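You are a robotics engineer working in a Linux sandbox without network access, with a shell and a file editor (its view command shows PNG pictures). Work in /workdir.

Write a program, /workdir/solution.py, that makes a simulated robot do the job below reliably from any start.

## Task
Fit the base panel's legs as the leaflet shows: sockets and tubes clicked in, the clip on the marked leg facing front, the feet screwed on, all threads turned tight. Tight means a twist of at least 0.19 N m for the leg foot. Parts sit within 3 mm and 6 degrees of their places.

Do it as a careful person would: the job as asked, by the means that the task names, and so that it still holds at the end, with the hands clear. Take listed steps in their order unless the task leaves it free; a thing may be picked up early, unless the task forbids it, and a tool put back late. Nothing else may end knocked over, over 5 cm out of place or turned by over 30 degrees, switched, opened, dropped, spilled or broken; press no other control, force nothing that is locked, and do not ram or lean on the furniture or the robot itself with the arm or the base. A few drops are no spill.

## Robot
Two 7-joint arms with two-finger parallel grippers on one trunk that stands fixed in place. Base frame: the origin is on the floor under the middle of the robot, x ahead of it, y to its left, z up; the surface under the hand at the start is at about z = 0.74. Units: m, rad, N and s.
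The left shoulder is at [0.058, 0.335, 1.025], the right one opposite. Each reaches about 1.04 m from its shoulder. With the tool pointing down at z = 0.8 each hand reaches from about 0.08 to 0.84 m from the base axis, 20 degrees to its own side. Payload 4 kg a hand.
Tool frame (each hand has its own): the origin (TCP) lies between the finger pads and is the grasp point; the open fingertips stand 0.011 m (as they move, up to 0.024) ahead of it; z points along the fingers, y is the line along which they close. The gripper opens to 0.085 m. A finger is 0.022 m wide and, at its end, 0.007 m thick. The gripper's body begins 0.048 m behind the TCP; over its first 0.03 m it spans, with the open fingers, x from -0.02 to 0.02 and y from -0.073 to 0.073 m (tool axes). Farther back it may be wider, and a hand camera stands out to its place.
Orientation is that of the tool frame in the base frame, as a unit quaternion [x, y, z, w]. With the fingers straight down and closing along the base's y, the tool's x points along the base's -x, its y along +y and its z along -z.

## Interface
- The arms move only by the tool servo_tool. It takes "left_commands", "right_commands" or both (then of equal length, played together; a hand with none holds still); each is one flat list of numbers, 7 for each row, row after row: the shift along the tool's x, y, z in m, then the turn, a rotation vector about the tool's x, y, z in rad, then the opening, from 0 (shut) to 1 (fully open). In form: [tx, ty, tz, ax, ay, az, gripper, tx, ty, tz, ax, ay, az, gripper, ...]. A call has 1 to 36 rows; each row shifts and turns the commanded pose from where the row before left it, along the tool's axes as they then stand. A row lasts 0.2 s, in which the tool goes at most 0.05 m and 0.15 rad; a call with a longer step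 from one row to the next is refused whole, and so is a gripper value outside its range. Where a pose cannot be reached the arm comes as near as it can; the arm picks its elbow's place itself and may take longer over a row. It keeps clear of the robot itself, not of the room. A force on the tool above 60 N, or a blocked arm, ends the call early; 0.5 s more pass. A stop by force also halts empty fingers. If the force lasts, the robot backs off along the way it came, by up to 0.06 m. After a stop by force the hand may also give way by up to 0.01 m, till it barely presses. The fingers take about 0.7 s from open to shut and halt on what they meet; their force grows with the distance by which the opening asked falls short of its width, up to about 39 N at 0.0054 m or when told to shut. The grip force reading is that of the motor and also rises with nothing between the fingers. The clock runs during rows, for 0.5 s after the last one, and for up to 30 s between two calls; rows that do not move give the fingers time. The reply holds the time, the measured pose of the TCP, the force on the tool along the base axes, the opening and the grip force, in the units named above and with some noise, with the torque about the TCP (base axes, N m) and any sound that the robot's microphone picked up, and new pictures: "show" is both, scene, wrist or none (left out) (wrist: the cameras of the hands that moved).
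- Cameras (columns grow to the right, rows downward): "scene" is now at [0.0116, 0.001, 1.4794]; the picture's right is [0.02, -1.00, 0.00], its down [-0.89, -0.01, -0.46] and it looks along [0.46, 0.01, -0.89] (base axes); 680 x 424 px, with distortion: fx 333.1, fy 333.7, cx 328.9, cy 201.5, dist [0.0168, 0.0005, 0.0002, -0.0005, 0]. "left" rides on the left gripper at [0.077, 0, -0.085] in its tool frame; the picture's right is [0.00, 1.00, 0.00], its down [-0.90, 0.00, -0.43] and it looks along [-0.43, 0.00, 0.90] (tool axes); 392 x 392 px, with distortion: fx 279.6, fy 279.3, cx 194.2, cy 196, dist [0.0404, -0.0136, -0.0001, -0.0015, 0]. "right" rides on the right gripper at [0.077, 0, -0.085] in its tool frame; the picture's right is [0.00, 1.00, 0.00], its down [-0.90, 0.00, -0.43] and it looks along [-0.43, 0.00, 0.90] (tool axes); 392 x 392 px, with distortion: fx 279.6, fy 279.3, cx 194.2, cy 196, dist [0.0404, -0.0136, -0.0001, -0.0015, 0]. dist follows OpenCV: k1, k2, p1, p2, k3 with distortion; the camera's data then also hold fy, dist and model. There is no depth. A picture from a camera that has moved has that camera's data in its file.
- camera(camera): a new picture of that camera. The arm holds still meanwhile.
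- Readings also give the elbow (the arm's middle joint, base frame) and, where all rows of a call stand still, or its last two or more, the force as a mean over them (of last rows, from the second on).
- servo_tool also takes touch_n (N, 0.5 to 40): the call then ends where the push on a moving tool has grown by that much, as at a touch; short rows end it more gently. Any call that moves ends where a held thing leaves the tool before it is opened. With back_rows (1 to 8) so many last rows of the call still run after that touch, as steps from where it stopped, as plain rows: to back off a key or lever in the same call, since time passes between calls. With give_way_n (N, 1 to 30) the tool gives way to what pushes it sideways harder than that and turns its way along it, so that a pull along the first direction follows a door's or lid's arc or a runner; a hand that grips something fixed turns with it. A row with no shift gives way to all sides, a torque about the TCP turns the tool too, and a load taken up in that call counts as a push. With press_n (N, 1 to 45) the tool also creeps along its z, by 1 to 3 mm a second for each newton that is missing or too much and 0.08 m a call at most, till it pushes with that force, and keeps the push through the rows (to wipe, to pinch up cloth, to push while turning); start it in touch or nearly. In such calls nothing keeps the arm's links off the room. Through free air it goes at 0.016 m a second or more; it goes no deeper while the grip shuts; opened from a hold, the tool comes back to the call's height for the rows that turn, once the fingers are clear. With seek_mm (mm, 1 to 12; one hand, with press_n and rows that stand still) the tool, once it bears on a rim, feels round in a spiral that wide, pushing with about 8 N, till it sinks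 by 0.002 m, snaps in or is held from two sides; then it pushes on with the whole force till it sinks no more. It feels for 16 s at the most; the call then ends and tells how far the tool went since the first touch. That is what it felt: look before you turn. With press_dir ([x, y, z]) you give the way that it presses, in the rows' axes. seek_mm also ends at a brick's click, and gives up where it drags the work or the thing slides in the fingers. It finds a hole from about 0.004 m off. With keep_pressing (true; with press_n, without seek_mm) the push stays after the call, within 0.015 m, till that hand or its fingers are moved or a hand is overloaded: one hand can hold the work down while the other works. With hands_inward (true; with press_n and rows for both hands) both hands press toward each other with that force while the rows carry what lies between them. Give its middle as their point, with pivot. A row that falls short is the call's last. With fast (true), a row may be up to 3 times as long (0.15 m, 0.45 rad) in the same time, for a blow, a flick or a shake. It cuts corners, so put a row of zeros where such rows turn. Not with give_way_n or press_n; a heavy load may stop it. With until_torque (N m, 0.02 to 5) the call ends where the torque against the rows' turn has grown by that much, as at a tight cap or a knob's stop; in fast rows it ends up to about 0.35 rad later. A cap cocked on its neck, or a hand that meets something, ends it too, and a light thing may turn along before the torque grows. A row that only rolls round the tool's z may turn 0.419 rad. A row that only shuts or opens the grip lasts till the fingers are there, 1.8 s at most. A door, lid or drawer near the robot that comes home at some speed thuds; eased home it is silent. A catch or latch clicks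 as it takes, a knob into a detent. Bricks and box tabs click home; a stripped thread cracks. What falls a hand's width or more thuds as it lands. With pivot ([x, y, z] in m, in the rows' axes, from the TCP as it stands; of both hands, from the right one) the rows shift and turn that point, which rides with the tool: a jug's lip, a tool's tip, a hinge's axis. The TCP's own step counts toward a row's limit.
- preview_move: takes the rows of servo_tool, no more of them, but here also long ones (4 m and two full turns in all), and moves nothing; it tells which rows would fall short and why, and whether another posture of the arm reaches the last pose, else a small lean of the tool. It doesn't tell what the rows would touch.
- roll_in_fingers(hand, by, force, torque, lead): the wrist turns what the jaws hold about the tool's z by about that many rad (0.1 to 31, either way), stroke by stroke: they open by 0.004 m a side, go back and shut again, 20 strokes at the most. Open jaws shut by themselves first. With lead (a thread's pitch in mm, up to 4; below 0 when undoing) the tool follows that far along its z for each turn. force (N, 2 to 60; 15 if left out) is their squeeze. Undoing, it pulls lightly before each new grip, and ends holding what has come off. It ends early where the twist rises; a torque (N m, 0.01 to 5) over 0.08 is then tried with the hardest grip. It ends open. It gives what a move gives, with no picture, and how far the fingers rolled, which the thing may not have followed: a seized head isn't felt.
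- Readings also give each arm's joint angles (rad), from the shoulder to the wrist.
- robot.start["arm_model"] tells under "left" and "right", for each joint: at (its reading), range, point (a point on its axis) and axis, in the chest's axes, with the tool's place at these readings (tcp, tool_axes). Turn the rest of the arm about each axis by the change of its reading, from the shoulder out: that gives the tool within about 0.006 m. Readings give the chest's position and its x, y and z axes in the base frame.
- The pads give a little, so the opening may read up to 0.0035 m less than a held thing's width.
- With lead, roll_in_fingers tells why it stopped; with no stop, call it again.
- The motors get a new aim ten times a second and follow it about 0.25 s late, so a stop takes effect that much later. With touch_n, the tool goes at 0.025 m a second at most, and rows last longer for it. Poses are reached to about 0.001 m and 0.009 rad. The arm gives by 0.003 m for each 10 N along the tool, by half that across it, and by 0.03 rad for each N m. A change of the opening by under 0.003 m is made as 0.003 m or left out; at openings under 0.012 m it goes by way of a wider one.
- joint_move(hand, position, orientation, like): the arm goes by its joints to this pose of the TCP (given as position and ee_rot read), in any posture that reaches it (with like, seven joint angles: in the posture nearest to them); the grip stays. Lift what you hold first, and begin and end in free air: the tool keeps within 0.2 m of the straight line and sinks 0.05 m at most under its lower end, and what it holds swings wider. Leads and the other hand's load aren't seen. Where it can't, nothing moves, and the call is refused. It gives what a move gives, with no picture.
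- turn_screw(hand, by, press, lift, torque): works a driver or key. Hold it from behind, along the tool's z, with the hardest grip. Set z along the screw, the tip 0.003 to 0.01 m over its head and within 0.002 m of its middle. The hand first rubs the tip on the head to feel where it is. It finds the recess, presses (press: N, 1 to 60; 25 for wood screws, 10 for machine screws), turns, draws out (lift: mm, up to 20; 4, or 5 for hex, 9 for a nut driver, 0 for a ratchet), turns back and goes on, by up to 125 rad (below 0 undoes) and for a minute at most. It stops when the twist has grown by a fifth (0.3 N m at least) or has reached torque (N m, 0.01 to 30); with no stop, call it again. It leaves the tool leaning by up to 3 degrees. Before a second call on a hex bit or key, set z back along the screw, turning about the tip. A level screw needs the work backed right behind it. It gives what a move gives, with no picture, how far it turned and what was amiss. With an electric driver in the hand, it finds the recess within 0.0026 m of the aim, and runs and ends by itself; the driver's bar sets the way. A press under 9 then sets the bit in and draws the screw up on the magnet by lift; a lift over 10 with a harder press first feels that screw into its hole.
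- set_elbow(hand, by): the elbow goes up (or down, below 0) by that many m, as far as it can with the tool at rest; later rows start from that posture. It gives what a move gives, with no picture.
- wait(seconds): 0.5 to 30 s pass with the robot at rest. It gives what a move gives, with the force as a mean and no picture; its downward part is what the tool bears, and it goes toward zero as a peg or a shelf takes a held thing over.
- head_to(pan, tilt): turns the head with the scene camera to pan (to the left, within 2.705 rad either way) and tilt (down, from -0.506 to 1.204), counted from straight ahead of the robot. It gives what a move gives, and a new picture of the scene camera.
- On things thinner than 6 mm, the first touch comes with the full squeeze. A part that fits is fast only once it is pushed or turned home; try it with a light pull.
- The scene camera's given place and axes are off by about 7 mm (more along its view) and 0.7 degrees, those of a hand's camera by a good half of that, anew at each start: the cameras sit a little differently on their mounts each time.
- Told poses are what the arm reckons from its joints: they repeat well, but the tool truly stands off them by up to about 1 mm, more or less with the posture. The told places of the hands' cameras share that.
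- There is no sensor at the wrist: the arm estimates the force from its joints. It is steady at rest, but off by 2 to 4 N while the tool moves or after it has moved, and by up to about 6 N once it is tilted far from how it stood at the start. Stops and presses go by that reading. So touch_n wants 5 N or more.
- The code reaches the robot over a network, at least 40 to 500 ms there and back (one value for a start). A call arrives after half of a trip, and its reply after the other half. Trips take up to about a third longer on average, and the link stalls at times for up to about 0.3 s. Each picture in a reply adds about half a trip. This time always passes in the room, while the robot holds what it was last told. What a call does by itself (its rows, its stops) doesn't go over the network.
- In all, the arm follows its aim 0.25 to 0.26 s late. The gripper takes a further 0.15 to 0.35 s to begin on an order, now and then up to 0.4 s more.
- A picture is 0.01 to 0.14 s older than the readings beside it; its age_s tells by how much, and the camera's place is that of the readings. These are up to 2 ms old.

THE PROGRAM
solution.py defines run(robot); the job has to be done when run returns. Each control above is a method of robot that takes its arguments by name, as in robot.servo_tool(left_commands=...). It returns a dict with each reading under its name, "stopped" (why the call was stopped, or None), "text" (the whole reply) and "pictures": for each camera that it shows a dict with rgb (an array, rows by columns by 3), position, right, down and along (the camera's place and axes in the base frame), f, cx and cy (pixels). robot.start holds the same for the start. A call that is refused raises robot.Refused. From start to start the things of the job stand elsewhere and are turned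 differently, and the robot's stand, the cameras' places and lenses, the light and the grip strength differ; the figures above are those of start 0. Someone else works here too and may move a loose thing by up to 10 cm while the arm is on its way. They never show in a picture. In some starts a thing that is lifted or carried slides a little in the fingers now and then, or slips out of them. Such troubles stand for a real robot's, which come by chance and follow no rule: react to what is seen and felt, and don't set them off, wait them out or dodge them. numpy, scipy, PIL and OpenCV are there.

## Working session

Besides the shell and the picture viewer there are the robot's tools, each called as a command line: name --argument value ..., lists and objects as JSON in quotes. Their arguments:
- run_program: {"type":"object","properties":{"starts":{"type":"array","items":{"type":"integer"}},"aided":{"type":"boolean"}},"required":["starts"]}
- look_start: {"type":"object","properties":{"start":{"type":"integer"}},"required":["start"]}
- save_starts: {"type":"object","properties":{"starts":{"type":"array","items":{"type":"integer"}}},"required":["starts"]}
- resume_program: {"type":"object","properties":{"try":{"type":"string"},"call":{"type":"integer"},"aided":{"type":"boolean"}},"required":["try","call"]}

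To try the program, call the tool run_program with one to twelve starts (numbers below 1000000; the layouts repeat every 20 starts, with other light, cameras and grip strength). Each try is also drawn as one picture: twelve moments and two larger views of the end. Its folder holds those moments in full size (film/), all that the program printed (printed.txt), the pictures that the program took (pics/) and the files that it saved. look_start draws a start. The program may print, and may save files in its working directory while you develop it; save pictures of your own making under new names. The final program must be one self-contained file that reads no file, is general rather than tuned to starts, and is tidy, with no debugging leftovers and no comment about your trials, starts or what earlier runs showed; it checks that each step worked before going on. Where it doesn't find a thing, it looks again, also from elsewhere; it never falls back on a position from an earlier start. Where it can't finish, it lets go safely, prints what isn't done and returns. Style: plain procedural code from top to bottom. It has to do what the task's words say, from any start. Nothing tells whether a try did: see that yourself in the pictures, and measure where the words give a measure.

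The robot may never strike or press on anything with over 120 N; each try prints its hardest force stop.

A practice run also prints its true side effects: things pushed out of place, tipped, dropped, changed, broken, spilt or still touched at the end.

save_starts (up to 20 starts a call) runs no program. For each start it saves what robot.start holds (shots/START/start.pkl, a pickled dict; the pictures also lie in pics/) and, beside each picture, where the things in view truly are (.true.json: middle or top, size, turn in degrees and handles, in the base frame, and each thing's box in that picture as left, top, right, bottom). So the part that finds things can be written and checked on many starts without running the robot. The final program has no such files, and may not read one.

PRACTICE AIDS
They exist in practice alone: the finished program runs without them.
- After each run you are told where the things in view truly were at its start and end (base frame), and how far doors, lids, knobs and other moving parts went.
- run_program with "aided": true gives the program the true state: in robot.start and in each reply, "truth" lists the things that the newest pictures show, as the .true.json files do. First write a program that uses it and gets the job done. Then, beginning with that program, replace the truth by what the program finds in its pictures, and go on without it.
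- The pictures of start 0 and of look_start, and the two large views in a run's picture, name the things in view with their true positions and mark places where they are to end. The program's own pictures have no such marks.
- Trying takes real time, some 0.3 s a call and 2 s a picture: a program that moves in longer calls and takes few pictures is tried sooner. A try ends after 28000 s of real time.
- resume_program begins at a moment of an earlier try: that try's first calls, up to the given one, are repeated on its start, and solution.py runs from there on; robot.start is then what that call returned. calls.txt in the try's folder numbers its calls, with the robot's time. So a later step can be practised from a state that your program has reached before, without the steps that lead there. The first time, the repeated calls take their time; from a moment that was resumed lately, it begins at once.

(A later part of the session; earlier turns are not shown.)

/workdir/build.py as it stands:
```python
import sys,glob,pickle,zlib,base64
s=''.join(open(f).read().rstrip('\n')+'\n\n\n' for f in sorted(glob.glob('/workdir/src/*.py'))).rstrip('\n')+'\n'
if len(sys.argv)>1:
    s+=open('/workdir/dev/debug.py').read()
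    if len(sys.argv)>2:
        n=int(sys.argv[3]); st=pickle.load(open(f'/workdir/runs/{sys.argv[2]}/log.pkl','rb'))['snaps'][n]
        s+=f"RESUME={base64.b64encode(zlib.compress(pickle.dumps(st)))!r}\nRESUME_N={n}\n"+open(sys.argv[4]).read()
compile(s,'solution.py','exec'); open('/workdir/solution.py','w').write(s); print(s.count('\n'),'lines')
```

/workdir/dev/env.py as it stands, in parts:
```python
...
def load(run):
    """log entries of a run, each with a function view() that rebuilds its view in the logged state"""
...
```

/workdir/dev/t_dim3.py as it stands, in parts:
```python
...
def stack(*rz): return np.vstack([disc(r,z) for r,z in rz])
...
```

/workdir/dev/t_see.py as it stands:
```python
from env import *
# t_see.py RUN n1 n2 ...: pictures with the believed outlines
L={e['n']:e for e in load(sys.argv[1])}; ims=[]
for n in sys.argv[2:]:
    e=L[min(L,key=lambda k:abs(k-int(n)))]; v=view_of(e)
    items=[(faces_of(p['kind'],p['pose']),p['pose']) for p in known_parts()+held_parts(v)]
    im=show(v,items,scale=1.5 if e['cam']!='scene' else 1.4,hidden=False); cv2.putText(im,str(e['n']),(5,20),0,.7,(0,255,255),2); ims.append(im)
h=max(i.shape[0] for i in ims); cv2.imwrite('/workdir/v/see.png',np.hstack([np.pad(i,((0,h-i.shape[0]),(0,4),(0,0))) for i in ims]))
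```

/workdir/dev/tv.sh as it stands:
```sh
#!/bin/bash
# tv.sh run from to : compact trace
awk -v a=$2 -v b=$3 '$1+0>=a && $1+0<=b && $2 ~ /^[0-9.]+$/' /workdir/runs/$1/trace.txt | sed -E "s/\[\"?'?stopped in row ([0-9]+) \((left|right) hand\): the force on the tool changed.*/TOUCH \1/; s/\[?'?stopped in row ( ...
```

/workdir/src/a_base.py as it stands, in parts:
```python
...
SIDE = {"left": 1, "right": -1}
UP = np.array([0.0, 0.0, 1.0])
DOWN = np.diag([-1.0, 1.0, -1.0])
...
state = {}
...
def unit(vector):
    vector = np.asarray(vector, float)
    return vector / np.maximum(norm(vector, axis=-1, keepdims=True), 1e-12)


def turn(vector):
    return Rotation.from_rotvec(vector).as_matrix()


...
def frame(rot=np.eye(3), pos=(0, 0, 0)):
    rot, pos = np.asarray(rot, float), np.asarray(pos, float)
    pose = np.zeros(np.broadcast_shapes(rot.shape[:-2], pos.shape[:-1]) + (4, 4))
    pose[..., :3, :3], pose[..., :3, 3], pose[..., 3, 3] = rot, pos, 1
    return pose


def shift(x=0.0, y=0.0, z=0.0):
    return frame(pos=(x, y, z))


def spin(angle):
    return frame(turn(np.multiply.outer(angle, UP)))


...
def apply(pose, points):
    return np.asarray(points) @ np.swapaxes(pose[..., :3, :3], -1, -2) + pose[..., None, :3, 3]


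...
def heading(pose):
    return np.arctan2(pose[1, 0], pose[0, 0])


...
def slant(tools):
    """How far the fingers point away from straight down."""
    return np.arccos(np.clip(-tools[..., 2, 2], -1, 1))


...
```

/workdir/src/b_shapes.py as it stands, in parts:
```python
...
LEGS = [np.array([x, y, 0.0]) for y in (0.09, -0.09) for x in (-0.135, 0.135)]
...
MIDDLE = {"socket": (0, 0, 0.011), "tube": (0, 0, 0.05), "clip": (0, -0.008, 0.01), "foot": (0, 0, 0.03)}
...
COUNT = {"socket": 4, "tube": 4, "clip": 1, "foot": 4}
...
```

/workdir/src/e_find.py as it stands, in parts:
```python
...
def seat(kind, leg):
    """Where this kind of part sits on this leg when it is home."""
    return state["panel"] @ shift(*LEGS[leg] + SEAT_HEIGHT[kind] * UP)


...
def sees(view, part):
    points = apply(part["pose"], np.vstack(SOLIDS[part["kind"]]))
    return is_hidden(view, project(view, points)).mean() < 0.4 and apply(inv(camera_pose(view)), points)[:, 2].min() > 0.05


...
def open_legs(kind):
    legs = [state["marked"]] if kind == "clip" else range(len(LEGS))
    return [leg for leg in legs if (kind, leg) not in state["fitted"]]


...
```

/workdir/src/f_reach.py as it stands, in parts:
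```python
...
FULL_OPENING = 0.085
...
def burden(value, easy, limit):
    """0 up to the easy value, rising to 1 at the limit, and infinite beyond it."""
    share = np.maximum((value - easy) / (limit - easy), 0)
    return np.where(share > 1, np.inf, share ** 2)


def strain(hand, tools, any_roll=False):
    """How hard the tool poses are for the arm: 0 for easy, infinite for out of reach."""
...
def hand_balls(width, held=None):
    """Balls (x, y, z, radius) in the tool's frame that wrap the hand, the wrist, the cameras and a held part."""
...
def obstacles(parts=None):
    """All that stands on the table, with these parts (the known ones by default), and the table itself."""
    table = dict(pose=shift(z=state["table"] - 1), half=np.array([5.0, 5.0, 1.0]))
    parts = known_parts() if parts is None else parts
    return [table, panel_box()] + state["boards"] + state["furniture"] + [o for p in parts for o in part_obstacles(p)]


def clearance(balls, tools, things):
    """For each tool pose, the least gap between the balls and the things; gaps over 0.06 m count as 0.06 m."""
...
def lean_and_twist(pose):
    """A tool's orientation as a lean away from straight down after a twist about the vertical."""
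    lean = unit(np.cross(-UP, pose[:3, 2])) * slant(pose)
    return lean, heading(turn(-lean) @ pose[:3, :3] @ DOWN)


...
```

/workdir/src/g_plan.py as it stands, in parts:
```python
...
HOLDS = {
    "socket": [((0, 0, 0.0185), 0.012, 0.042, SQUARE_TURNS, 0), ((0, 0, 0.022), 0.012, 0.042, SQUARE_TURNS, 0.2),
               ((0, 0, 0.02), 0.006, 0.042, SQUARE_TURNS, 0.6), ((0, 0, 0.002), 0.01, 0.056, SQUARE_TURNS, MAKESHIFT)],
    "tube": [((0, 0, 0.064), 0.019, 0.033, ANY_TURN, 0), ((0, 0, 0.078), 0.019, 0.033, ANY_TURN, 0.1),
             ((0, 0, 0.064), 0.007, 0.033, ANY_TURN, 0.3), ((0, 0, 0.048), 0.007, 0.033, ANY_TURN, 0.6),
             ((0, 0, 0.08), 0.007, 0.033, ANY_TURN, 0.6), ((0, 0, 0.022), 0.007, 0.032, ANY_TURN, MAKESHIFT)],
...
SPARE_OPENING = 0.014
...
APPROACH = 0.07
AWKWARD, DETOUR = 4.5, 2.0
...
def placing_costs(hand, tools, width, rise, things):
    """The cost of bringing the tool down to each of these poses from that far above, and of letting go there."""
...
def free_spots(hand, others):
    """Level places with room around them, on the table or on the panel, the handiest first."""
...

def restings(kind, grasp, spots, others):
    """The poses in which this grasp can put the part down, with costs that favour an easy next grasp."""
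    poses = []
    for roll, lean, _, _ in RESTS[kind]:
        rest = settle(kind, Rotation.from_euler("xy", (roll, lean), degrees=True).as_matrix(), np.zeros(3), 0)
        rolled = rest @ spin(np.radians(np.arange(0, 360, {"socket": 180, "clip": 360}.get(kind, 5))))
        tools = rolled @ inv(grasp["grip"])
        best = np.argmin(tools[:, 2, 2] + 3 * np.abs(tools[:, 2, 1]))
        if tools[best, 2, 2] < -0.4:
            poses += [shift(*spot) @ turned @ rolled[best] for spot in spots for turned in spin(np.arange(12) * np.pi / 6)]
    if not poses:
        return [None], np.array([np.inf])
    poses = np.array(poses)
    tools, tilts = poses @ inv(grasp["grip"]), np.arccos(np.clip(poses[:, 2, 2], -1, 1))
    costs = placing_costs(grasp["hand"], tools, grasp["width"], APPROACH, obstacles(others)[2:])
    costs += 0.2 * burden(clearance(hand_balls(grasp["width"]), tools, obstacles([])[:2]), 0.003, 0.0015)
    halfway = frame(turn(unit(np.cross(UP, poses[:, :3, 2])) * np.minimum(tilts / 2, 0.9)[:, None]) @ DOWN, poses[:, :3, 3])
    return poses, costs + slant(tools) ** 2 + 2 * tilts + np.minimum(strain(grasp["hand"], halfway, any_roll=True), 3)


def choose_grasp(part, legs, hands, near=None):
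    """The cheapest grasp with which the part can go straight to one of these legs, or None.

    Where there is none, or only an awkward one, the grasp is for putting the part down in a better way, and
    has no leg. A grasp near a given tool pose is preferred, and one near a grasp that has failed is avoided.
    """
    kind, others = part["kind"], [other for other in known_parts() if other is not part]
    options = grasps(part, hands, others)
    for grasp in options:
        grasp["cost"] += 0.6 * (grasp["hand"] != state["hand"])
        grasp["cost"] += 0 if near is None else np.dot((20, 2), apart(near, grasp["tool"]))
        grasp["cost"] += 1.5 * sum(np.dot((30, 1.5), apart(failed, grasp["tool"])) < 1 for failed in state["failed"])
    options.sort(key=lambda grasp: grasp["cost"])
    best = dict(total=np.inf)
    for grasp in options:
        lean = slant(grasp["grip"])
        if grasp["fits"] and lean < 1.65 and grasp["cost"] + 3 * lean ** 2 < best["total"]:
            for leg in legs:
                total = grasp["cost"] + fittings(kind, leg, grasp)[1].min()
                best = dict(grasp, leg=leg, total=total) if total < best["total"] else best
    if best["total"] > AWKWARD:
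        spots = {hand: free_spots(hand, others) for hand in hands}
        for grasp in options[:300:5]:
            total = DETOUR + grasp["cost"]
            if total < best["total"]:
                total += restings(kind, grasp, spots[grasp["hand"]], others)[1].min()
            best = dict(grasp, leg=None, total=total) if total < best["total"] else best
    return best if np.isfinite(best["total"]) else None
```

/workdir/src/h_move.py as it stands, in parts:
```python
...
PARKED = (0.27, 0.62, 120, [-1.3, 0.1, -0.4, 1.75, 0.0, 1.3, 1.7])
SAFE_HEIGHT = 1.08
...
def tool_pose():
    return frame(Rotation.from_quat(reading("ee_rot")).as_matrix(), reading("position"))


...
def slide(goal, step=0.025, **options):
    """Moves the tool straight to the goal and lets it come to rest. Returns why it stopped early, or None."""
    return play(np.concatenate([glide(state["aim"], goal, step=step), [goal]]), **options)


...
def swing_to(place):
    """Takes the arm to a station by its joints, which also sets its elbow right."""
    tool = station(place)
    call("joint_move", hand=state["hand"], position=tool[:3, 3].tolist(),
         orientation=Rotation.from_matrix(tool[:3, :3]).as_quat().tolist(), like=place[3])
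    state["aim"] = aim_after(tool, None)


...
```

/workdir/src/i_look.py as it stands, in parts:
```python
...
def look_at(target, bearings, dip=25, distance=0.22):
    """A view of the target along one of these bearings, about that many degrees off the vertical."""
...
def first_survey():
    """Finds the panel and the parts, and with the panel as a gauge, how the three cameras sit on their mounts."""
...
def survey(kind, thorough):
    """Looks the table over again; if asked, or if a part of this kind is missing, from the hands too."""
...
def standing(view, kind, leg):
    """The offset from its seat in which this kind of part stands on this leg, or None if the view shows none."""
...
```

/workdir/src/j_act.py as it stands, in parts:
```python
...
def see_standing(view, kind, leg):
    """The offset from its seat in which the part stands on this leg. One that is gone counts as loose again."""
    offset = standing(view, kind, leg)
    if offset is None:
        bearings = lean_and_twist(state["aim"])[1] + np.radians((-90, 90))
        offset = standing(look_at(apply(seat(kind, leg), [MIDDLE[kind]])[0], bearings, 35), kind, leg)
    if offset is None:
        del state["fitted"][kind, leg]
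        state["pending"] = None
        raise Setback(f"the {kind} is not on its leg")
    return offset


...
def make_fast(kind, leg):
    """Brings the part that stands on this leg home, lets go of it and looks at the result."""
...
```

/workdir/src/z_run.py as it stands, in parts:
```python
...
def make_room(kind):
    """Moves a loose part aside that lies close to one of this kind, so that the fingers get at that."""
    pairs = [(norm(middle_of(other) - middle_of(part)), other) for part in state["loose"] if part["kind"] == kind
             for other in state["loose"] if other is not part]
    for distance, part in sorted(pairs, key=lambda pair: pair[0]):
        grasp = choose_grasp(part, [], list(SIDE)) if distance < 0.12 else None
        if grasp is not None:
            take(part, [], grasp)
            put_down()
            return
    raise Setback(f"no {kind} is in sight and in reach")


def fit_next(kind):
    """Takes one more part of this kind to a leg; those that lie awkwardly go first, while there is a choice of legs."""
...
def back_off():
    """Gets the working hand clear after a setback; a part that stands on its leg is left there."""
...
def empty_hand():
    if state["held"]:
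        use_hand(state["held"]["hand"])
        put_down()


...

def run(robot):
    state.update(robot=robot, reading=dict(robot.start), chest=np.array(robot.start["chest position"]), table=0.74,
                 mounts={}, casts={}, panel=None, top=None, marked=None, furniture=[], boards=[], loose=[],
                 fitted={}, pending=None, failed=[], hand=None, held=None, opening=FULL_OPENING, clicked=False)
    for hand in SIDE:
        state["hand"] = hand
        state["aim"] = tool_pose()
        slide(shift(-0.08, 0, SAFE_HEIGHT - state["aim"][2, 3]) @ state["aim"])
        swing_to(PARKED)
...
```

```bash
cd /workdir; python - <<'EOF'
s=open('src/z_run.py').read()
i=s.index('def run(robot):')
s=s[:i]+'''def work():
    """Fits one part after another; after a setback it looks the table over and goes on from what it sees."""
    setbacks, upset = 0, False
    for _ in range(70):
        if not undone() or setbacks > 6:
            break
        kind = undone()[0]
        try:
            if upset:
                back_off()
            if state["marked"] is None:
                first_survey()
            elif upset:
                survey(kind, thorough=setbacks % 3 == 2)
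                empty_hand()
            upset = False
            if state["pending"] is None:
                fit_next(kind)
            if state["pending"] is not None:
                make_fast(*state["pending"])
                setbacks = 0
            if not undone():
                check_clip()
        except Setback as setback:
            print(f"Setback: {setback}.")
            setbacks, upset = setbacks + 1, True


def run(robot):
    state.update(robot=robot, reading=dict(robot.start), chest=np.array(robot.start["chest position"]), table=0.74,
                 mounts={}, casts={}, panel=None, top=None, marked=None, furniture=[], boards=[], loose=[],
                 fitted={}, pending=None, failed=[], hand=None, held=None, opening=FULL_OPENING, clicked=False)
    for hand in SIDE:
        state["hand"] = hand
        state["aim"] = tool_pose()
        slide(shift(-0.08, 0, SAFE_HEIGHT - state["aim"][2, 3]) @ state["aim"])
        swing_to(PARKED)
    state["hand"] = None

    work()

    for step in (back_off, empty_hand, park):
        with suppress(Setback):
            step()
    missing = ", ".join(f"{undone().count(kind)} x {kind}" for kind in COUNT if kind in undone())
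    print(f"Not fitted: {missing}." if missing else "All sockets, tubes, the clip and the feet are fitted.")
'''
open('src/z_run.py','w').write(s)
EOF
cat > dev/r_one.py <<'EOF'
def resumed():
    global undone, check_clip
    if state['held']: state['held'].setdefault('spare', SPARE_OPENING)
    _u = undone; n0 = len(_u())
    undone = lambda: _u() if len(_u()) >= n0 else []
    check_clip = lambda: None
    work(); back_off()
EOF
python build.py d 016_start6 172 dev/r_one.py
```

```text
1953 lines
```

resume_program --try "016_start6" --call 172 --aided true

```text
start 6: the program ran to its end; ended at 448 s after 53 calls; force stops 0; side effects: none; picture: runs/019_start6/film.png
truly, at the start (base frame, m): unit base panel middle [0.47, 0.045, 0.749], turned -86.0 degrees; leg clip middle [0.569, 0.464, 0.751], turned -65.0 degrees; leg socket middle [0.299, 0.379, 0.761], turned -92.0 degrees; leg tube middle [0.55, 0.296, 0.79], turned -105.0 degrees; leg foot middle [0.292, -0.297, 0.764], turned -95.0 degrees; leg socket middle [0.296, 0.294, 0.761], turned -92.0 degrees; leg tube middle [0.517, -0.181, 0.79], turned -78.0 degrees; leg foot middle [0.372, -0.412, 0.764], turned 50.0 degrees; leg socket middle [0.384, 0.376, 0.761], turned -92.0 degrees; leg tube middle [0.465, 0.271, 0.79], turned -98.0 degrees; leg foot middle [0.659, -0.229, 0.764], turned -39.0 degrees; leg socket middle [0.381, 0.292, 0.761], turned -92.0 degrees; leg tube middle [0.534, -0.306, 0.756], turned 173.0 degrees; leg foot middle [0.473, -0.382, 0.764], turned -175.0 degrees; foot board middle [0.385, -0.25, 0.752], turned -86.0 degrees; socket board middle [0.34, 0.335, 0.746], turned -92.0 degrees
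truly, at the end (base frame, m): unit base panel middle [0.47, 0.045, 0.749], turned -87.0 degrees; leg clip middle [0.569, 0.464, 0.751], turned -65.0 degrees; leg socket middle [0.552, 0.185, 0.767], turned 93.0 degrees; leg tube middle [0.55, 0.296, 0.79], turned -105.0 degrees; leg foot middle [0.292, -0.297, 0.764], turned -95.0 degrees; leg socket middle [0.372, 0.174, 0.767], turned -86.0 degrees; leg tube middle [0.517, -0.181, 0.79], turned -78.0 degrees; leg foot middle [0.372, -0.412, 0.764], turned 50.0 degrees; leg socket middle [0.389, -0.096, 0.767], turned 93.0 degrees; leg tube middle [0.465, 0.271, 0.79], turned -98.0 degrees; leg foot middle [0.659, -0.229, 0.764], turned -39.0 degrees; leg socket middle [0.568, -0.085, 0.767], turned -87.0 degrees; leg tube middle [0.552, 0.185, 0.813], turned 70.0 degrees; leg foot middle [0.473, -0.382, 0.764], turned -175.0 degrees; leaflet middle [0.763, 0.138, 0.873], turned -98.0 degrees; socket board middle [0.34, 0.335, 0.746], turned -92.0 degrees
Setback: the tube stood upside down in its socket.
fitted 5 t 448.1 calls 225
```

```bash
cd /workdir; dev/tv.sh 019_start6 170 400 130 | grep -v "^[0-9 .]* \(lower\|off\|panel\|seat\|hover\)" | head -50;  python build.py d 016_start11 261 dev/r_one.py
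```

```text
 172 334.4 make_fast
 174 337.0 grip_standing
 176 341.8 standing tube 0 left z 0.4 yaw 0.0 true z 0.813 yaw 174.0
 181 352.3 close_on/slide {touch_n: 8} p [0.5549 0.1959 0.8143] F [-2.5 -0.2 2.5] M [0.21 -0.11 0.03] w 0.0472 j7 1.71
 182 354.1 grip slant 42 lean 138 w 0.0324 f 39.9 [0.0454 0.1145 1.3499]
 184 355.9 see_grip d [-1. -0.3 0.3] [0. 0.2 -0.5] err [0.3 -0.7 -0.9] tilt 179.7/180
 184 355.9 put_down
 187 364.2 put_down/slide {touch_n: 6} p [0.4604 0.0897 0.7854] F [-0.5 1.9 -1.6] M [0.01 -0.31 -0.2] w 0.0324 j7 0.443 TOUCH 7
 189 366.8 !! grip_standing the tube stood upside down in its socket
 189 366.8 !! make_fast the tube stood upside down in its socket
 189 366.8 back_off
 190 368.2 survey
 193 375.1 standing tube 0 scene None true z 0.79 yaw -18.0
 193 375.1 standing tube 1 scene None true z 0.79 yaw 9.0
 193 375.1 standing tube 2 scene None true z 0.774 yaw -123.0
 193 375.1 standing tube 3 scene None true z 0.79 yaw 9.0
 193 375.1 ===== tube loose ttttcffff cpu 7
 193 375.1 take left [0.4608 0.0906 0.7745] tilt 90 leg 0 cost 3.6
 196 388.3 locate 1 merit 0.94 err [0.2 -0.5 0.7] tilt 89.9/90 n 9
 198 398.3 locate 2 merit 0.93 err [0.3 -0.2 1.1] tilt 90.0/90 n 8
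 202 406.1 close_on/slide {touch_n: 8} p [0.4824 0.1258 0.7867] F [-2.4 -0.4 1.] M [-0.07 0.09 -0.08] w 0.0472 j7 -0.878
 203 408.0 grip slant 42 lean 48 w 0.0324 f 39.1 [0.5831 -0.0006 -0.0551]
 205 409.8 see_grip d [0.4 -0.2 -0.5] [-0. -0.3 0.6] err [0.1 -0.1 -1.7] tilt 90.3/90
 205 409.8 set_in 0 165
 206 416.0 go calls 1 q [-0.677 1.131 -1.309 1.428 0.244 1.124 1.381] model [0.55 -0.57 1.22 2.01]
 207 416.0 see_grip d [1.7 -0.7 0.] [-0. 0.7 0.7] err [0.9 -0.8 -1.4] tilt 0.9/1
 208 418.6 go calls 1 q [-0.721 1.234 -1.258 1.431 0.325 1.108 1.454] model [0.55 -0.54 1.18 2.11]
 210 422.6 set_in -> True h 2.9
 210 422.6 make_fast
 212 425.4 grip_standing
 214 430.4 standing tube 0 left z 2.4 yaw 0.0 true z 0.814 yaw 157.0
 218 436.1 close_on/slide {touch_n: 8} p [0.5524 0.1845 0.8331] F [-0.4 -0.2 -0.2] M [0. -0.02 -0.15] w 0.0472 j7 0.915
 219 438.0 grip slant 0 lean 0 w 0.0324 f 39.7 [0.6268 0.166 0.0402]
 219 438.0 click_home
 220 440.6 click_home/press {press_n: 30} p [0.5527 0.1852 0.8324] F [-8.2 6.7 29.8] M [0.09 0.57 -0.17] w 0.0324 j7 0.911 [heard:
 221 443.1 click_home/press {press_n: 3} p [0.5526 0.1853 0.8324] F [-2. 3.6 4.2] M [0.03 0.2 -0.19] w 0.0324 j7 0.911
 224 446.4 standing tube 0 left z 1.4 yaw 0.0 true z 0.813 yaw 157.0
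 224 446.4 back_off
 225 448.1 end [(socket, 0), (socket, 1), (socket, 2), (socket, 3), (tube, 0)] cpu 17
1953 lines
```

resume_program --try "016_start11" --call 261 --aided true

```text
start 11: the program ran to its end; ended at 778 s after 87 calls; force stops 0; side effects: none; picture: runs/020_start11/film.png
truly, at the start (base frame, m): unit base panel middle [0.401, -0.006, 0.749], turned -86.0 degrees; leg clip middle [0.496, 0.397, 0.751], turned -89.0 degrees; leg socket middle [0.282, 0.329, 0.761], turned -83.0 degrees; leg tube middle [0.454, 0.263, 0.79], turned -94.0 degrees; leg foot middle [0.355, -0.439, 0.764], turned 0.0 degrees; leg socket middle [0.293, 0.244, 0.761], turned -83.0 degrees; leg tube middle [0.5, -0.232, 0.756], turned -3.0 degrees; leg foot middle [0.228, -0.323, 0.764], turned -88.0 degrees; leg socket middle [0.366, 0.339, 0.761], turned -83.0 degrees; leg tube middle [0.517, 0.252, 0.79], turned -74.0 degrees; leg foot middle [0.657, -0.308, 0.764], turned -163.0 degrees; leg socket middle [0.377, 0.255, 0.761], turned -83.0 degrees; leg tube middle [0.485, -0.318, 0.756], turned 19.0 degrees; leg foot middle [0.47, -0.449, 0.764], turned -28.0 degrees; socket board middle [0.329, 0.292, 0.746], turned -83.0 degrees; foot board middle [0.328, -0.314, 0.752], turned -90.0 degrees
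truly, at the end (base frame, m): unit base panel middle [0.401, -0.005, 0.749], turned -86.0 degrees; leg clip middle [0.496, 0.397, 0.751], turned -89.0 degrees; leg socket middle [0.301, 0.123, 0.767], turned -86.0 degrees; leg tube middle [0.5, -0.134, 0.813], turned 28.0 degrees; leg foot middle [0.355, -0.439, 0.764], turned 0.0 degrees; leg socket middle [0.481, 0.136, 0.767], turned 94.0 degrees; leg tube middle [0.481, 0.136, 0.813], turned 139.0 degrees; leg foot middle [0.228, -0.323, 0.764], turned -88.0 degrees; leg socket middle [0.321, -0.147, 0.767], turned -86.0 degrees; leg tube middle [0.321, -0.147, 0.813], turned 38.0 degrees; leg foot middle [0.657, -0.308, 0.764], turned -163.0 degrees; leg socket middle [0.5, -0.134, 0.767], turned 94.0 degrees; leg tube middle [0.301, 0.123, 0.813], turned -94.0 degrees; leg foot middle [0.47, -0.449, 0.764], turned -28.0 degrees; socket board middle [0.329, 0.292, 0.746], turned -83.0 degrees
fitted 8 t 777.9 calls 348
```

```bash
cd /workdir; dev/tv.sh 020_start11 170 400 130 | grep -v "^[0-9 .]* \(lower\|off\|panel\|seat\|hover\)" | head -50
```

```text
 261 582.8 ===== tube loose tcffff cpu 1
 261 582.8 take right [0.4592 -0.3886 0.7565] tilt 90 leg None cost 8.4
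 263 588.4 locate 1 merit 0.96 err [-0.4 -0.4 0.6] tilt 89.6/90 n 6
 265 591.4 locate 2 merit 0.95 err [-0.6 -0.5 0.1] tilt 89.2/90 n 6
 269 598.6 close_on/slide {touch_n: 8} p [0.4866 -0.3758 0.7716] F [0.2 -2.6 -2.7] M [0.46 0.04 0.02] w 0.0464 j7 0.468
 270 600.5 grip slant 7 lean 96 w 0.0327 f 37.1 [0.1988 0.6322 0.5113]
 272 602.5 see_grip d [0.2 -0.9 -1.4] [0.1 0.4 -0.5] err [0.1 0.2 -1.] tilt 89.7/90
 272 602.5 put_down
 273 608.1 go calls 1 q [0.271 0.63 0.41 1.899 -0.534 0.737 -1.091] model [0.44 -0.29 0.67 -1.88]
 275 611.7 put_down/slide {touch_n: 6} p [0.4905 -0.2984 0.7721] F [-0.9 -0.9 -3.8] M [0.31 -0.13 0.18] w 0.0324 j7 -1.035 TOUCH 7
 277 614.6 ===== tube loose cfffft cpu 3
 277 614.6 take right [0.49 -0.27 0.7566] tilt 90 leg None cost 4.8
 278 618.3 go calls 1 q [-0.016 0.565 0.356 1.806 -0.614 1.016 -0.853] model [0.47 0.07 0.86 -1.38]
 279 618.3 locate 1 merit 0.89 err [0.3 -0.5 0.1] tilt 89.9/90 n 5
 280 623.4 go calls 1 q [0.389 0.574 0.429 1.866 -0.482 0.796 -1.248] model [0.45 -0.27 0.75 -1.96]
 281 623.4 locate 2 merit 0.93 err [0.2 -0.8 0.8] tilt 90.1/90 n 5
 285 633.3 close_on/slide {touch_n: 8} p [0.4911 -0.2568 0.7716] F [0.8 -0.6 -1.4] M [0.2 0.13 0.19] w 0.0473 j7 -1.157
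 286 635.2 grip slant 6 lean 96 w 0.0324 f 36.1 [-0.0046 -0.1275 -0.7864]
 288 637.1 see_grip d [0.4 0.2 -1.8] [-0. 0.8 0.2] err [1.6 0.6 -2.] tilt 90.9/90
 288 637.1 put_down
 289 639.8 go calls 1 q [0.346 0.63 0.386 1.895 -0.534 0.721 -1.187] model [0.44 -0.29 0.66 -1.95]
 291 643.0 put_down/slide {touch_n: 6} p [0.4902 -0.2575 0.773] F [-0.2 -1. -1.9] M [0.24 0.02 0.06] w 0.0324 j7 -1.126 TOUCH 6
 293 645.9 ===== tube loose fffft cpu 10
 293 645.9 take right [0.49 -0.27 0.7566] tilt 90 leg None cost 4.8
 294 649.8 go calls 1 q [-0.021 0.559 0.346 1.813 -0.607 1.004 -0.862] model [0.47 0.07 0.86 -1.38]
 295 649.8 locate 1 merit 0.88 err [0.5 -1. 0.5] tilt 90.0/90 n 5
 297 659.3 locate 2 merit 0.92 err [0.4 -0.8 0.6] tilt 89.8/90 n 5
 301 669.3 close_on/slide {touch_n: 8} p [0.49 -0.2567 0.7736] F [-0.1 -0.7 -1.] M [0.27 -0.02 0.18] w 0.0473 j7 1.286
 302 671.4 grip slant 6 lean 96 w 0.0327 f 36.3 [-0.0906 0.1961 1.3138]
 304 673.5 see_grip d [1.4 -1.3 -0.8] [0. 0.2 1.1] err [0.3 -0.3 -2.] tilt 89.6/90
 304 673.5 put_down
 305 678.6 go calls 1 q [0.262 0.585 0.169 1.939 -0.159 0.532 0.026] model [0.43 -0.57 0.61 -0.66]
 307 682.0 put_down/slide {touch_n: 6} p [0.5014 -0.2694 0.7743] F [0.5 -0.7 -1.3] M [0.25 -0.01 0.03] w 0.0327 j7 0.042 TOUCH 6
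 309 684.9 ===== tube loose fffft cpu 17
 309 684.9 take right [0.49 -0.27 0.7566] tilt 90 leg None cost 4.2
 311 689.2 locate 1 merit 0.84 err [-0.1 -0.7 0.9] tilt 90.0/90 n 5
 313 693.8 locate 2 merit 0.82 err [0. -0.7 1.2] tilt 90.6/90 n 5
 318 705.7 close_on/slide {touch_n: 8} p [0.5124 -0.2698 0.7709] F [0.4 -0.6 -0.7] M [-0.07 0.21 0.08] w 0.0473 j7 -0.024
 319 707.6 grip slant 31 lean 60 w 0.0327 f 36.4 [0.3477 -0.1113 0.3397]
 321 709.6 see_grip d [1.6 -0.1 -0.5] [0. 0.8 -0.2] err [0.7 0.9 -2.5] tilt 89.7/90
 321 709.6 put_down
 324 719.9 put_down/slide {touch_n: 6} p [0.5813 -0.4635 0.8128] F [-0.3 -1.7 -1.2] M [0.55 -0.1 0.06] w 0.0324 j7 2.192 TOUCH 7
 326 722.8 ===== tube loose fffft cpu 24
 326 722.8 take right [0.58 -0.45 0.7905] tilt 0 leg 2 cost 0.0
 328 730.9 locate 1 merit 0.97 err [0.6 -1. 0.8] tilt 0.1/0 n 5
 330 738.9 locate 2 merit 0.95 err [0.1 -0.7 0.8] tilt 0.1/0 n 5
 334 749.6 close_on/slide {touch_n: 8} p [0.5805 -0.4485 0.8086] F [-0.4 -0.8 -3.] M [0.25 0.07 0.05] w 0.0473 j7 1.623
 335 751.5 grip slant 0 lean 0 w 0.0327 f 36.5 [0.6321 0.1977 0.248]
 337 753.5 see_grip d [0.5 0.2 -0.6] [-0.1 -0.5 -0.4] err [0.4 -0.3 -1.4] tilt 0.4/0
 337 753.5 set_in 2 0
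```

```bash
cd /workdir; python - <<'EOF'
def sub(f,a,b,n=1):
    s=open('src/'+f).read(); assert s.count(a)==n,(f,a,s.count(a)); open('src/'+f,'w').write(s.replace(a,b))
sub('g_plan.py','''        spots = {hand: free_spots(hand, others) for hand in hands}
        for grasp in options[:300:5]:
            total = DETOUR + grasp["cost"]
            if total < best["total"]:
                total += restings(kind, grasp, spots[grasp["hand"]], others)[1].min()
            best = dict(grasp, leg=None, total=total) if total < best["total"] else best
''','''        spots, tried = {hand: free_spots(hand, others) for hand in hands}, set()
        hopes = [DETOUR + grasp["cost"] + min(slant(grasp["grip"]) ** 2, np.pi) for grasp in options]
        for hope, grasp in sorted(zip(hopes, options), key=lambda pair: pair[0]):
            way = (grasp["hand"], *grasp["grip"][:3, 2:].round(3).ravel())
            if hope < best["total"] and way not in tried and len(tried) < 80:
                tried.add(way)
                total = DETOUR + grasp["cost"] + restings(kind, grasp, spots[grasp["hand"]], others)[1].min()
                best = dict(grasp, leg=None, total=total) if total < best["total"] else best
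''')
sub('z_run.py','distance < 0.12','distance < 0.09')
EOF
cd dev; export OPENBLAS_NUM_THREADS=1; cat > t_dbg.py <<'EOF'
from env import *
D=pickle.load(open('/workdir/runs/020_start11/log.pkl','rb'))
for e in D['log']:
    if e['stack'][-2:]==['take','look'] and not e['state']['held']:
        state.clear(); state.update(copy.deepcopy(e['state']))
        p=[q for q in state['loose'] if q['kind']=='tube'][0]
        t=time.time(); g=choose_grasp(p,open_legs('tube'),list(SIDE))
        print(e['n'],g['hand'],g['leg'],f"{g['total']:.1f} slant {np.degrees(slant(g['tool'])):.0f} lean {np.degrees(slant(g['grip'])):.0f} t {time.time()-t:.1f}")
EOF
python t_dbg.py; cd ..; dev/tv.sh 016_start9 310 370 130 | grep -v "^[0-9 .]* \(lower\|off\|panel\|seat\|hover\|close_on\)"; dev/tv.sh 016_start10 606 626 150| grep -v "^[0-9 .]* \(off\|close_on\)"; cd dev; python t_see.py 016_start10 616 618
```

```text
265 right None 9.8 slant 12 lean 102 t 0.4
281 right None 5.5 slant 0 lean 90 t 0.8
297 right None 5.5 slant 0 lean 90 t 0.8
313 right None 4.8 slant 30 lean 60 t 0.5
330 right 2 0.0 slant 0 lean 0 t 1.0
 314 674.5 locate 1 merit 0.94 err [0.2 0.3 -0.7] tilt 0.4/0 yaw 0.0 n 5
 316 679.7 locate 2 merit 0.94 err [0.5 0.4 -0.7] tilt 0.2/0 yaw 0.1 n 5
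 321 688.4 grip slant 6 lean 6 w 0.0604 f 50.5 [0.8753 0.4239 -0.3187]
 323 690.3 see_grip d [-0.8 1. 0.7] [0. -1.1 0.1] err [-0.3 0.5 1.3] tilt 0.9/0 yaw 0.0
 323 690.3 put_down
 326 699.0 put_down/slide {touch_n: 6} p [0.4633 0.3004 0.7623] F [1.1 -0.1 6.] M [0.26 0.55 0.29] w 0.0604 j7 0.0
 328 702.3 ===== clip loose ffffc cpu 40
 328 702.3 take left [0.46 0.3 0.7503] tilt 0 leg 2 cost 0.5
 330 706.8 locate 1 merit 0.93 err [0.3 0.5 -0.8] tilt 0.1/0 yaw -0.2 n 5
 331 712.1 go calls 1 q [0.148 0.45 0.223 2.155 -0.538 0.422 -2.093] model [0.36 0.5 0.41 -3.13]
 332 712.1 locate 2 merit 0.93 err [0.1 0.5 -1.] tilt 0.3/0 yaw -0.2 n 5
 338 727.8 grip slant 6 lean 6 w 0.0604 f 49.5 [0.4217 0.0562 0.2768]
 340 729.8 see_grip d [-0.6 0.1 -0.1] [0.1 -1. 0.2] err [-0.7 0.3 0.7] tilt 0.8/0 yaw -0.4
 340 729.8 put_down
 343 736.1 put_down/slide {touch_n: 6} p [0.4622 0.3012 0.7629] F [0.6 0.4 1.1] M [-0.05 0.42 0.2] w 0.0604 j7 -0.023 TOUCH 7
 345 739.0 ===== clip loose ffffc cpu 41
 345 739.0 take left [0.46 0.3 0.7503] tilt 0 leg 2 cost 0.5
 347 743.5 locate 1 merit 0.95 err [0.5 -0.1 -0.8] tilt 0.0/0 yaw 0.1 n 5
 348 748.8 go calls 1 q [0.136 0.449 0.206 2.155 -0.515 0.421 -2.11] model [0.36 0.5 0.41 -3.13]
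 349 748.8 locate 2 merit 0.93 err [0.4 0.1 -0.7] tilt 0.2/0 yaw -0.1 n 5
 354 757.2 grip slant 12 lean 12 w 0.0604 f 50.5 [0.1716 0.1688 -0.0748]
 356 759.2 see_grip d [0.3 0.5 0.4] [-0.2 0.8 0.1] err [0.5 0.2 0.8] tilt 1.1/0 yaw -0.1
 356 759.2 set_in 2 0
 359 769.5 see_grip d [-1.8 -0.1 -0.3] [0.2 -1. 0.1] err [-0.6 0.5 0.6] tilt 1.2/1 yaw 0.1
 364 780.1 set_in -> True h 45.3
 364 780.1 make_fast
 365 781.3 make_fast/slide {touch_n: 7} p [0.277 0.1667 0.8547] F [0.8 2.8 0.6] M [0.17 0.25 0.25] w 0.0604 j7 0.483
 368 784.4 standing clip 2 left z -1.1 yaw -1.1 true z 0.797 yaw -1.0
 368 784.4 ===== foot loose ffff cpu 42
 368 784.4 take left [0.3747 -0.2253 0.7734] tilt 0 leg 0 cost 0.0
 370 792.0 !! locate the foot is not where it was
 370 792.0 !! take the foot is not where it was
 370 792.0 !! fit_next the foot is not where it was
 370 792.0 back_off
 607 1282.5 see_grip d [-0.5 -0.5 0.1] [-0. -0.6 0.9] err [-0.5 -0.2 0.2] tilt 0.4/0
 607 1282.5 set_in 3 345
 608 1288.0 hover slant 18 [0. 0. 0.072]
 609 1288.0 see_grip d [0.1 -0.1 -0.6] [-0. -0.2 -0.2] err [0.6 0.1 -0.3] tilt 0.4/1
 609 1288.0 panel d [-0.5 -0.3] -0.1 err [-0.8 -0.4] -0.1
 609 1288.0 seat 3 [0. 0.2] [0.2529 -0.1084 0.841]
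 612 1292.8 lower/slide {touch_n: 7} p [0.2538 -0.1105 0.912] F [1.2 3.9 0.8] M [-0.59 0.25 0.13] w 0.0572 j7 -1.883 TOUCH 6
 612 1292.8 set_in -> True h 16.5
 612 1292.8 make_fast
 614 1295.4 grip_standing
 616 1299.4 panel d [-0.5 0.] -0.2 err [-1.3 -0.4] -0.3
 616 1299.4 seat 3 [0. 0.1] [0.2521 -0.108 0.841]
 616 1299.4 standing foot 3 right None true z 0.881 yaw 4.0
 618 1303.9 standing foot 3 right None true z 0.881 yaw 4.0
 618 1303.9 !! grip_standing the foot is not on its leg
 618 1303.9 !! make_fast the foot is not on its leg
 618 1303.9 back_off
 619 1305.5 survey
 620 1309.0 go calls 1 q [-0.714 1.045 -2.149 1.597 0.955 2.051 0.719] model [0.51 -0.21 1.43 1.63]
 622 1314.0 standing foot 3 scene z 16.9 yaw 0.0 true z 0.881 yaw 4.0
 622 1314.0 make_fast
 622 1314.0 grip_standing
 625 1321.2 panel d [0.3 -0.2] 0.1 err [-1. -0.6] -0.2
 625 1321.2 seat 3 [-0.1 0.] [0.2524 -0.1086 0.841]
 625 1321.2 standing foot 3 right z 15.7 yaw 0.0 true z 0.881 yaw 4.0
```

View /workdir/v/see.png

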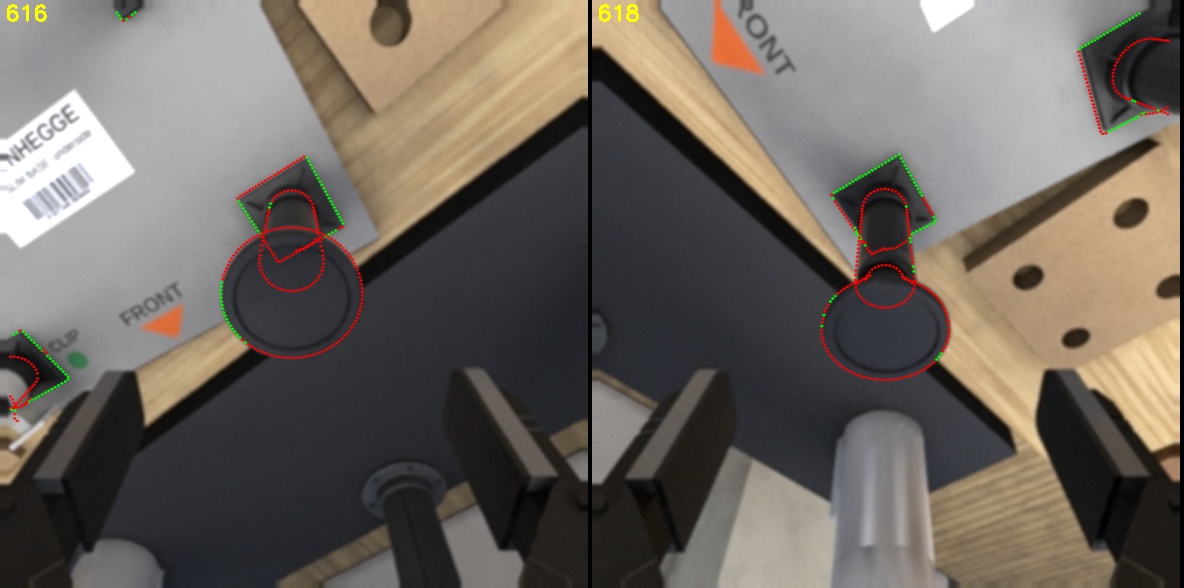

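```bash
cd /workdir; python - <<'EOF'
def sub(f,a,b,n=1):
    s=open('src/'+f).read(); assert s.count(a)==n,(f,a,s.count(a)); open('src/'+f,'w').write(s.replace(a,b))
sub('g_plan.py','''    halfway = frame(turn(unit(np.cross(UP, poses[:, :3, 2])) * np.minimum(tilts / 2, 0.9)[:, None]) @ DOWN, poses[:, :3, 3])
    return poses, costs + slant(tools) ** 2 + 2 * tilts + np.minimum(strain(grasp["hand"], halfway, any_roll=True), 3)
''','''    return poses, costs + slant(tools) ** 2 + 2 * tilts + np.minimum(regrasp_costs(kind, grasp, poses, things), 3)
''')
sub('g_plan.py','''    costs = placing_costs(grasp["hand"], tools, grasp["width"], APPROACH, obstacles(others)[2:])
    costs += 0.2 * burden(clearance(hand_balls(grasp["width"]), tools, obstacles([])[:2]), 0.003, 0.0015)
''','''    costs = placing_costs(grasp["hand"], tools, grasp["width"], APPROACH, things)
    costs += 0.2 * burden(clearance(hand_balls(grasp["width"]), tools, obstacles([])[:2]), 0.003, 0.0015)
''')
sub('g_plan.py','''    poses = np.array(poses)
    tools, tilts''','''    poses, things = np.array(poses), obstacles(others)[2:]
    tools, tilts''')
sub('g_plan.py','''def restings(kind''','''def regrasp_costs(kind, grasp, poses, things):
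    """The cost of taking the part up again from each of these poses, with the hand leaning halfway toward its axis."""
    fingers = -unit(1.1 * UP + poses[:, :3, 2])
    across = unit(np.cross((poses @ inv(grasp["grip"]))[:, :3, 1], fingers))
    tools = frame(np.stack([across, np.cross(fingers, across), fingers], axis=-1), apply(poses, [HOLDS[kind][0][0]])[:, 0])
    return np.minimum(*(placing_costs(grasp["hand"], way, grasp["width"], APPROACH, things)
                        for way in (tools, tools @ spin(np.pi))))


def restings(kind''')
sub('f_reach.py','''    """0 up to the easy value, rising to 1 at the limit, and infinite beyond it."""
    share = np.maximum((value - easy) / (limit - easy), 0)
    return np.where(share > 1, np.inf, share ** 2)''','''    """0 up to the easy value, rising ever more steeply toward the limit, and infinite beyond it."""
    share = np.maximum((value - easy) / (limit - easy), 0)
    return np.where(share > 1, np.inf, share ** 2 + 2 * share ** 16)''')
sub('j_act.py','''        bearings = lean_and_twist(state["aim"])[1] + np.radians((-90, 90))
        offset = standing(look_at(apply(seat(kind, leg), [MIDDLE[kind]])[0], bearings, 35), kind, leg)''','''        inward = heading(state["panel"]) + np.arctan2(-LEGS[leg][1], -LEGS[leg][0])  # with the panel behind the part
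        view = look_at(apply(seat(kind, leg), [MIDDLE[kind]])[0], inward + np.radians((-25, 25)), 35)
        offset = standing(view, kind, leg)''')
EOF
cd dev; export OPENBLAS_NUM_THREADS=1; python t_dbg.py; cat t_plan.py
```

```text
265 right None 9.8 slant 12 lean 102 t 0.4
281 right None 5.5 slant 0 lean 90 t 1.1
297 right None 5.5 slant 0 lean 90 t 1.2
313 right None 5.3 slant 30 lean 60 t 0.9
330 right 2 0.0 slant 0 lean 0 t 1.0
from env import *
for s in map(int,sys.argv[1:]):
    world_from_truth(s); state["hand"]="left"; o=[]; t0=time.time()
    for kind in COUNT:
        legs=[2] if kind=='clip' else [0,1,2,3]
        while legs:
            plans=[(choose_grasp(p,legs,list(SIDE)),p) for p in state['loose'] if p['kind']==kind]
            ok=[x for x in plans if x[0]]
            if not ok: o.append(f'NO-{kind}x{len(plans)}'+str([(middle_of(p)[:2].round(2).tolist(),p['tilt']) for _,p in plans])); state['loose']=[p for p in state['loose'] if p['kind']!=kind]; state['fitted'].update({(kind,l):np.eye(4) for l in legs}); break
            pl,p=min(ok,key=lambda x:x[0]['total']-6*(x[1]['tilt']>30 and x[0]['leg'] is not None)); state['hand']=pl['hand']
            g=inv(pl['grip']); lean=np.degrees(np.arccos(np.clip(-g[2,2],-1,1)))*np.sign(-g[2,0])
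            o.append(f"{kind[0]}{pl['hand'][0].upper()}{pl['leg']}:{lean:.0f}/{pl['total']:.1f}")
            if pl['leg'] is None:
                oth=[q for q in known_parts() if q is not p]; ps,cs=restings(kind,pl,free_spots(pl['hand'],oth),oth); p['pose']=ps[cs.argmin()]; p['tilt']=np.degrees(tilt(p['pose'])); o.append(f"[{p['tilt']:.0f} {middle_of(p)[:2].round(2)}]"); assert len(o)<30,o; continue
            state['loose']=[q for q in state['loose'] if q is not p]; legs.remove(pl['leg']); state['fitted'][kind,pl['leg']]=np.eye(4)
    print(s,f'{time.time()-t0:.0f}s',*o,flush=True)
```

```bash
cd /workdir/dev; export OPENBLAS_NUM_THREADS=1; (timeout 550 python t_plan.py 0 1 2 3 4 5 6 7 8 9 > /tmp/p1.txt 2>&1 &) ; timeout 550 python t_plan.py 10 11 12 13 14 15 16 17 18 19 > /tmp/p2.txt 2>&1; sleep 20; cat /tmp/p1.txt /tmp/p2.txt | sed -E 's/ [a-z][LR][0-3]:-?0\/0\.[0-9]//g' | cut -c1-330
```

```text
0 16s sL0:6/0.0 sL3:6/0.0 sL2:12/0.6 tR1:30/3.0 tL3:-54/3.8 tLNone:66/4.9 [0 [0.37 0.12]] fL1:-6/0.0 fL3:-18/0.4
1 17s tL1:-12/0.2 tLNone:66/4.4 [0 [0.49 0.09]] tRNone:66/4.9 [0 [ 0.58 -0.21]] cL2:6/0.9 fL0:-48/4.2 fL1:-12/0.3
2 14s sL0:6/0.2 sL2:12/0.6 tL1:-54/3.4 tL2:60/4.5 tL3:-12/0.2 cL2:12/0.2 fR3:6/0.0
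3 18s sL1:-6/0.5 tL0:36/2.8 cL2:0/1.0 fL3:-12/0.2
4 13s sL2:6/0.0 sL1:12/0.6 tL0:42/3.0 tR1:48/4.4 tR2:-6/0.1 tL3:30/3.4 fR0:-18/1.6 fR3:18/0.4
5 14s sL0:6/0.0 sL2:6/0.1 tL0:42/2.9 tR1:-54/4.3 fL1:-18/0.4
6 18s sL3:6/0.2 sL2:6/0.3 tR1:-54/4.0 tR0:-12/0.2 cL2:12/0.3
7 18s sL0:6/0.0 sL2:6/0.1 tL3:-18/0.4 tRNone:66/4.5 [0 [0.49 0.03]] cL2:12/0.8 fL0:-36/3.8 fRNone:72/6.1 [67 [ 0.55 -0.24]] fR3:-18/1.0
8 16s sL2:6/0.2 tL2:30/2.5 tRNone:-90/5.4 [90 [0.52 0.03]] tR3:36/2.9 fL2:-12/0.2
9 17s sL0:6/0.0 sL1:6/0.0 sL3:12/0.3 tL1:-48/3.8 tL3:-6/0.0 tL0:-18/0.4 tLNone:90/5.4 [90 [0.43 0.3 ]] tL2:30/2.6
10 10s sL0:12/0.5 tR1:-42/2.6 tR3:42/2.9 tL0:-54/4.0 tLNone:-96/5.9 [90 [0.49 0.3 ]] tL2:-42/2.8 fL0:42/3.8 fL3:-12/0.3
11 17s sL3:6/0.2 sL2:12/0.4 tL2:42/2.8 tRNone:90/6.0 [90 [ 0.49 -0.27]] tR1:30/2.4 cL2:0/1.0
12 11s sL0:6/0.3 sL2:12/0.8 tL1:-48/3.0 tR3:36/3.2 tR0:-48/3.4 tLNone:84/6.1 [90 [0.52 0.39]] tL2:36/2.5 cL2:12/0.6 fL1:-12/0.2
13 16s sL0:6/0.0 sL2:6/0.1 tR1:-54/4.4 tR0:-12/0.2 tLNone:-66/5.5 [0 [0.43 0.3 ]] cL2:12/0.3 fL1:-6/0.1 fR3:6/0.1
14 17s sL2:6/0.2 sL1:-6/0.4 tL0:30/3.0 tL3:-18/0.4 cL2:0/1.0 fR0:-42/4.5 fR3:6/0.1
15 14s sL2:6/0.2 sL3:-6/0.4 tR3:30/2.9 tR1:-60/4.4 tRNone:-66/4.5 [0 [ 0.58 -0.39]] fL1:-6/0.1 fL0:-18/0.5
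16 16s sL0:6/0.2 sL2:6/0.3 tRNone:-66/3.9 [0 [ 0.52 -0.36]] cL2:12/0.9 fL2:-12/0.5
17 16s sL3:6/0.2 sL2:6/0.2 tR1:-54/5.1 tR3:42/2.9 cL2:6/0.2
18 17s tL0:30/2.2 tRNone:-66/4.7 [0 [ 0.49 -0.03]] cL2:12/0.9
19 18s sL3:6/0.2 sL2:6/0.6 tR1:-54/4.3 fL1:-18/0.4 fL3:-18/0.5
```

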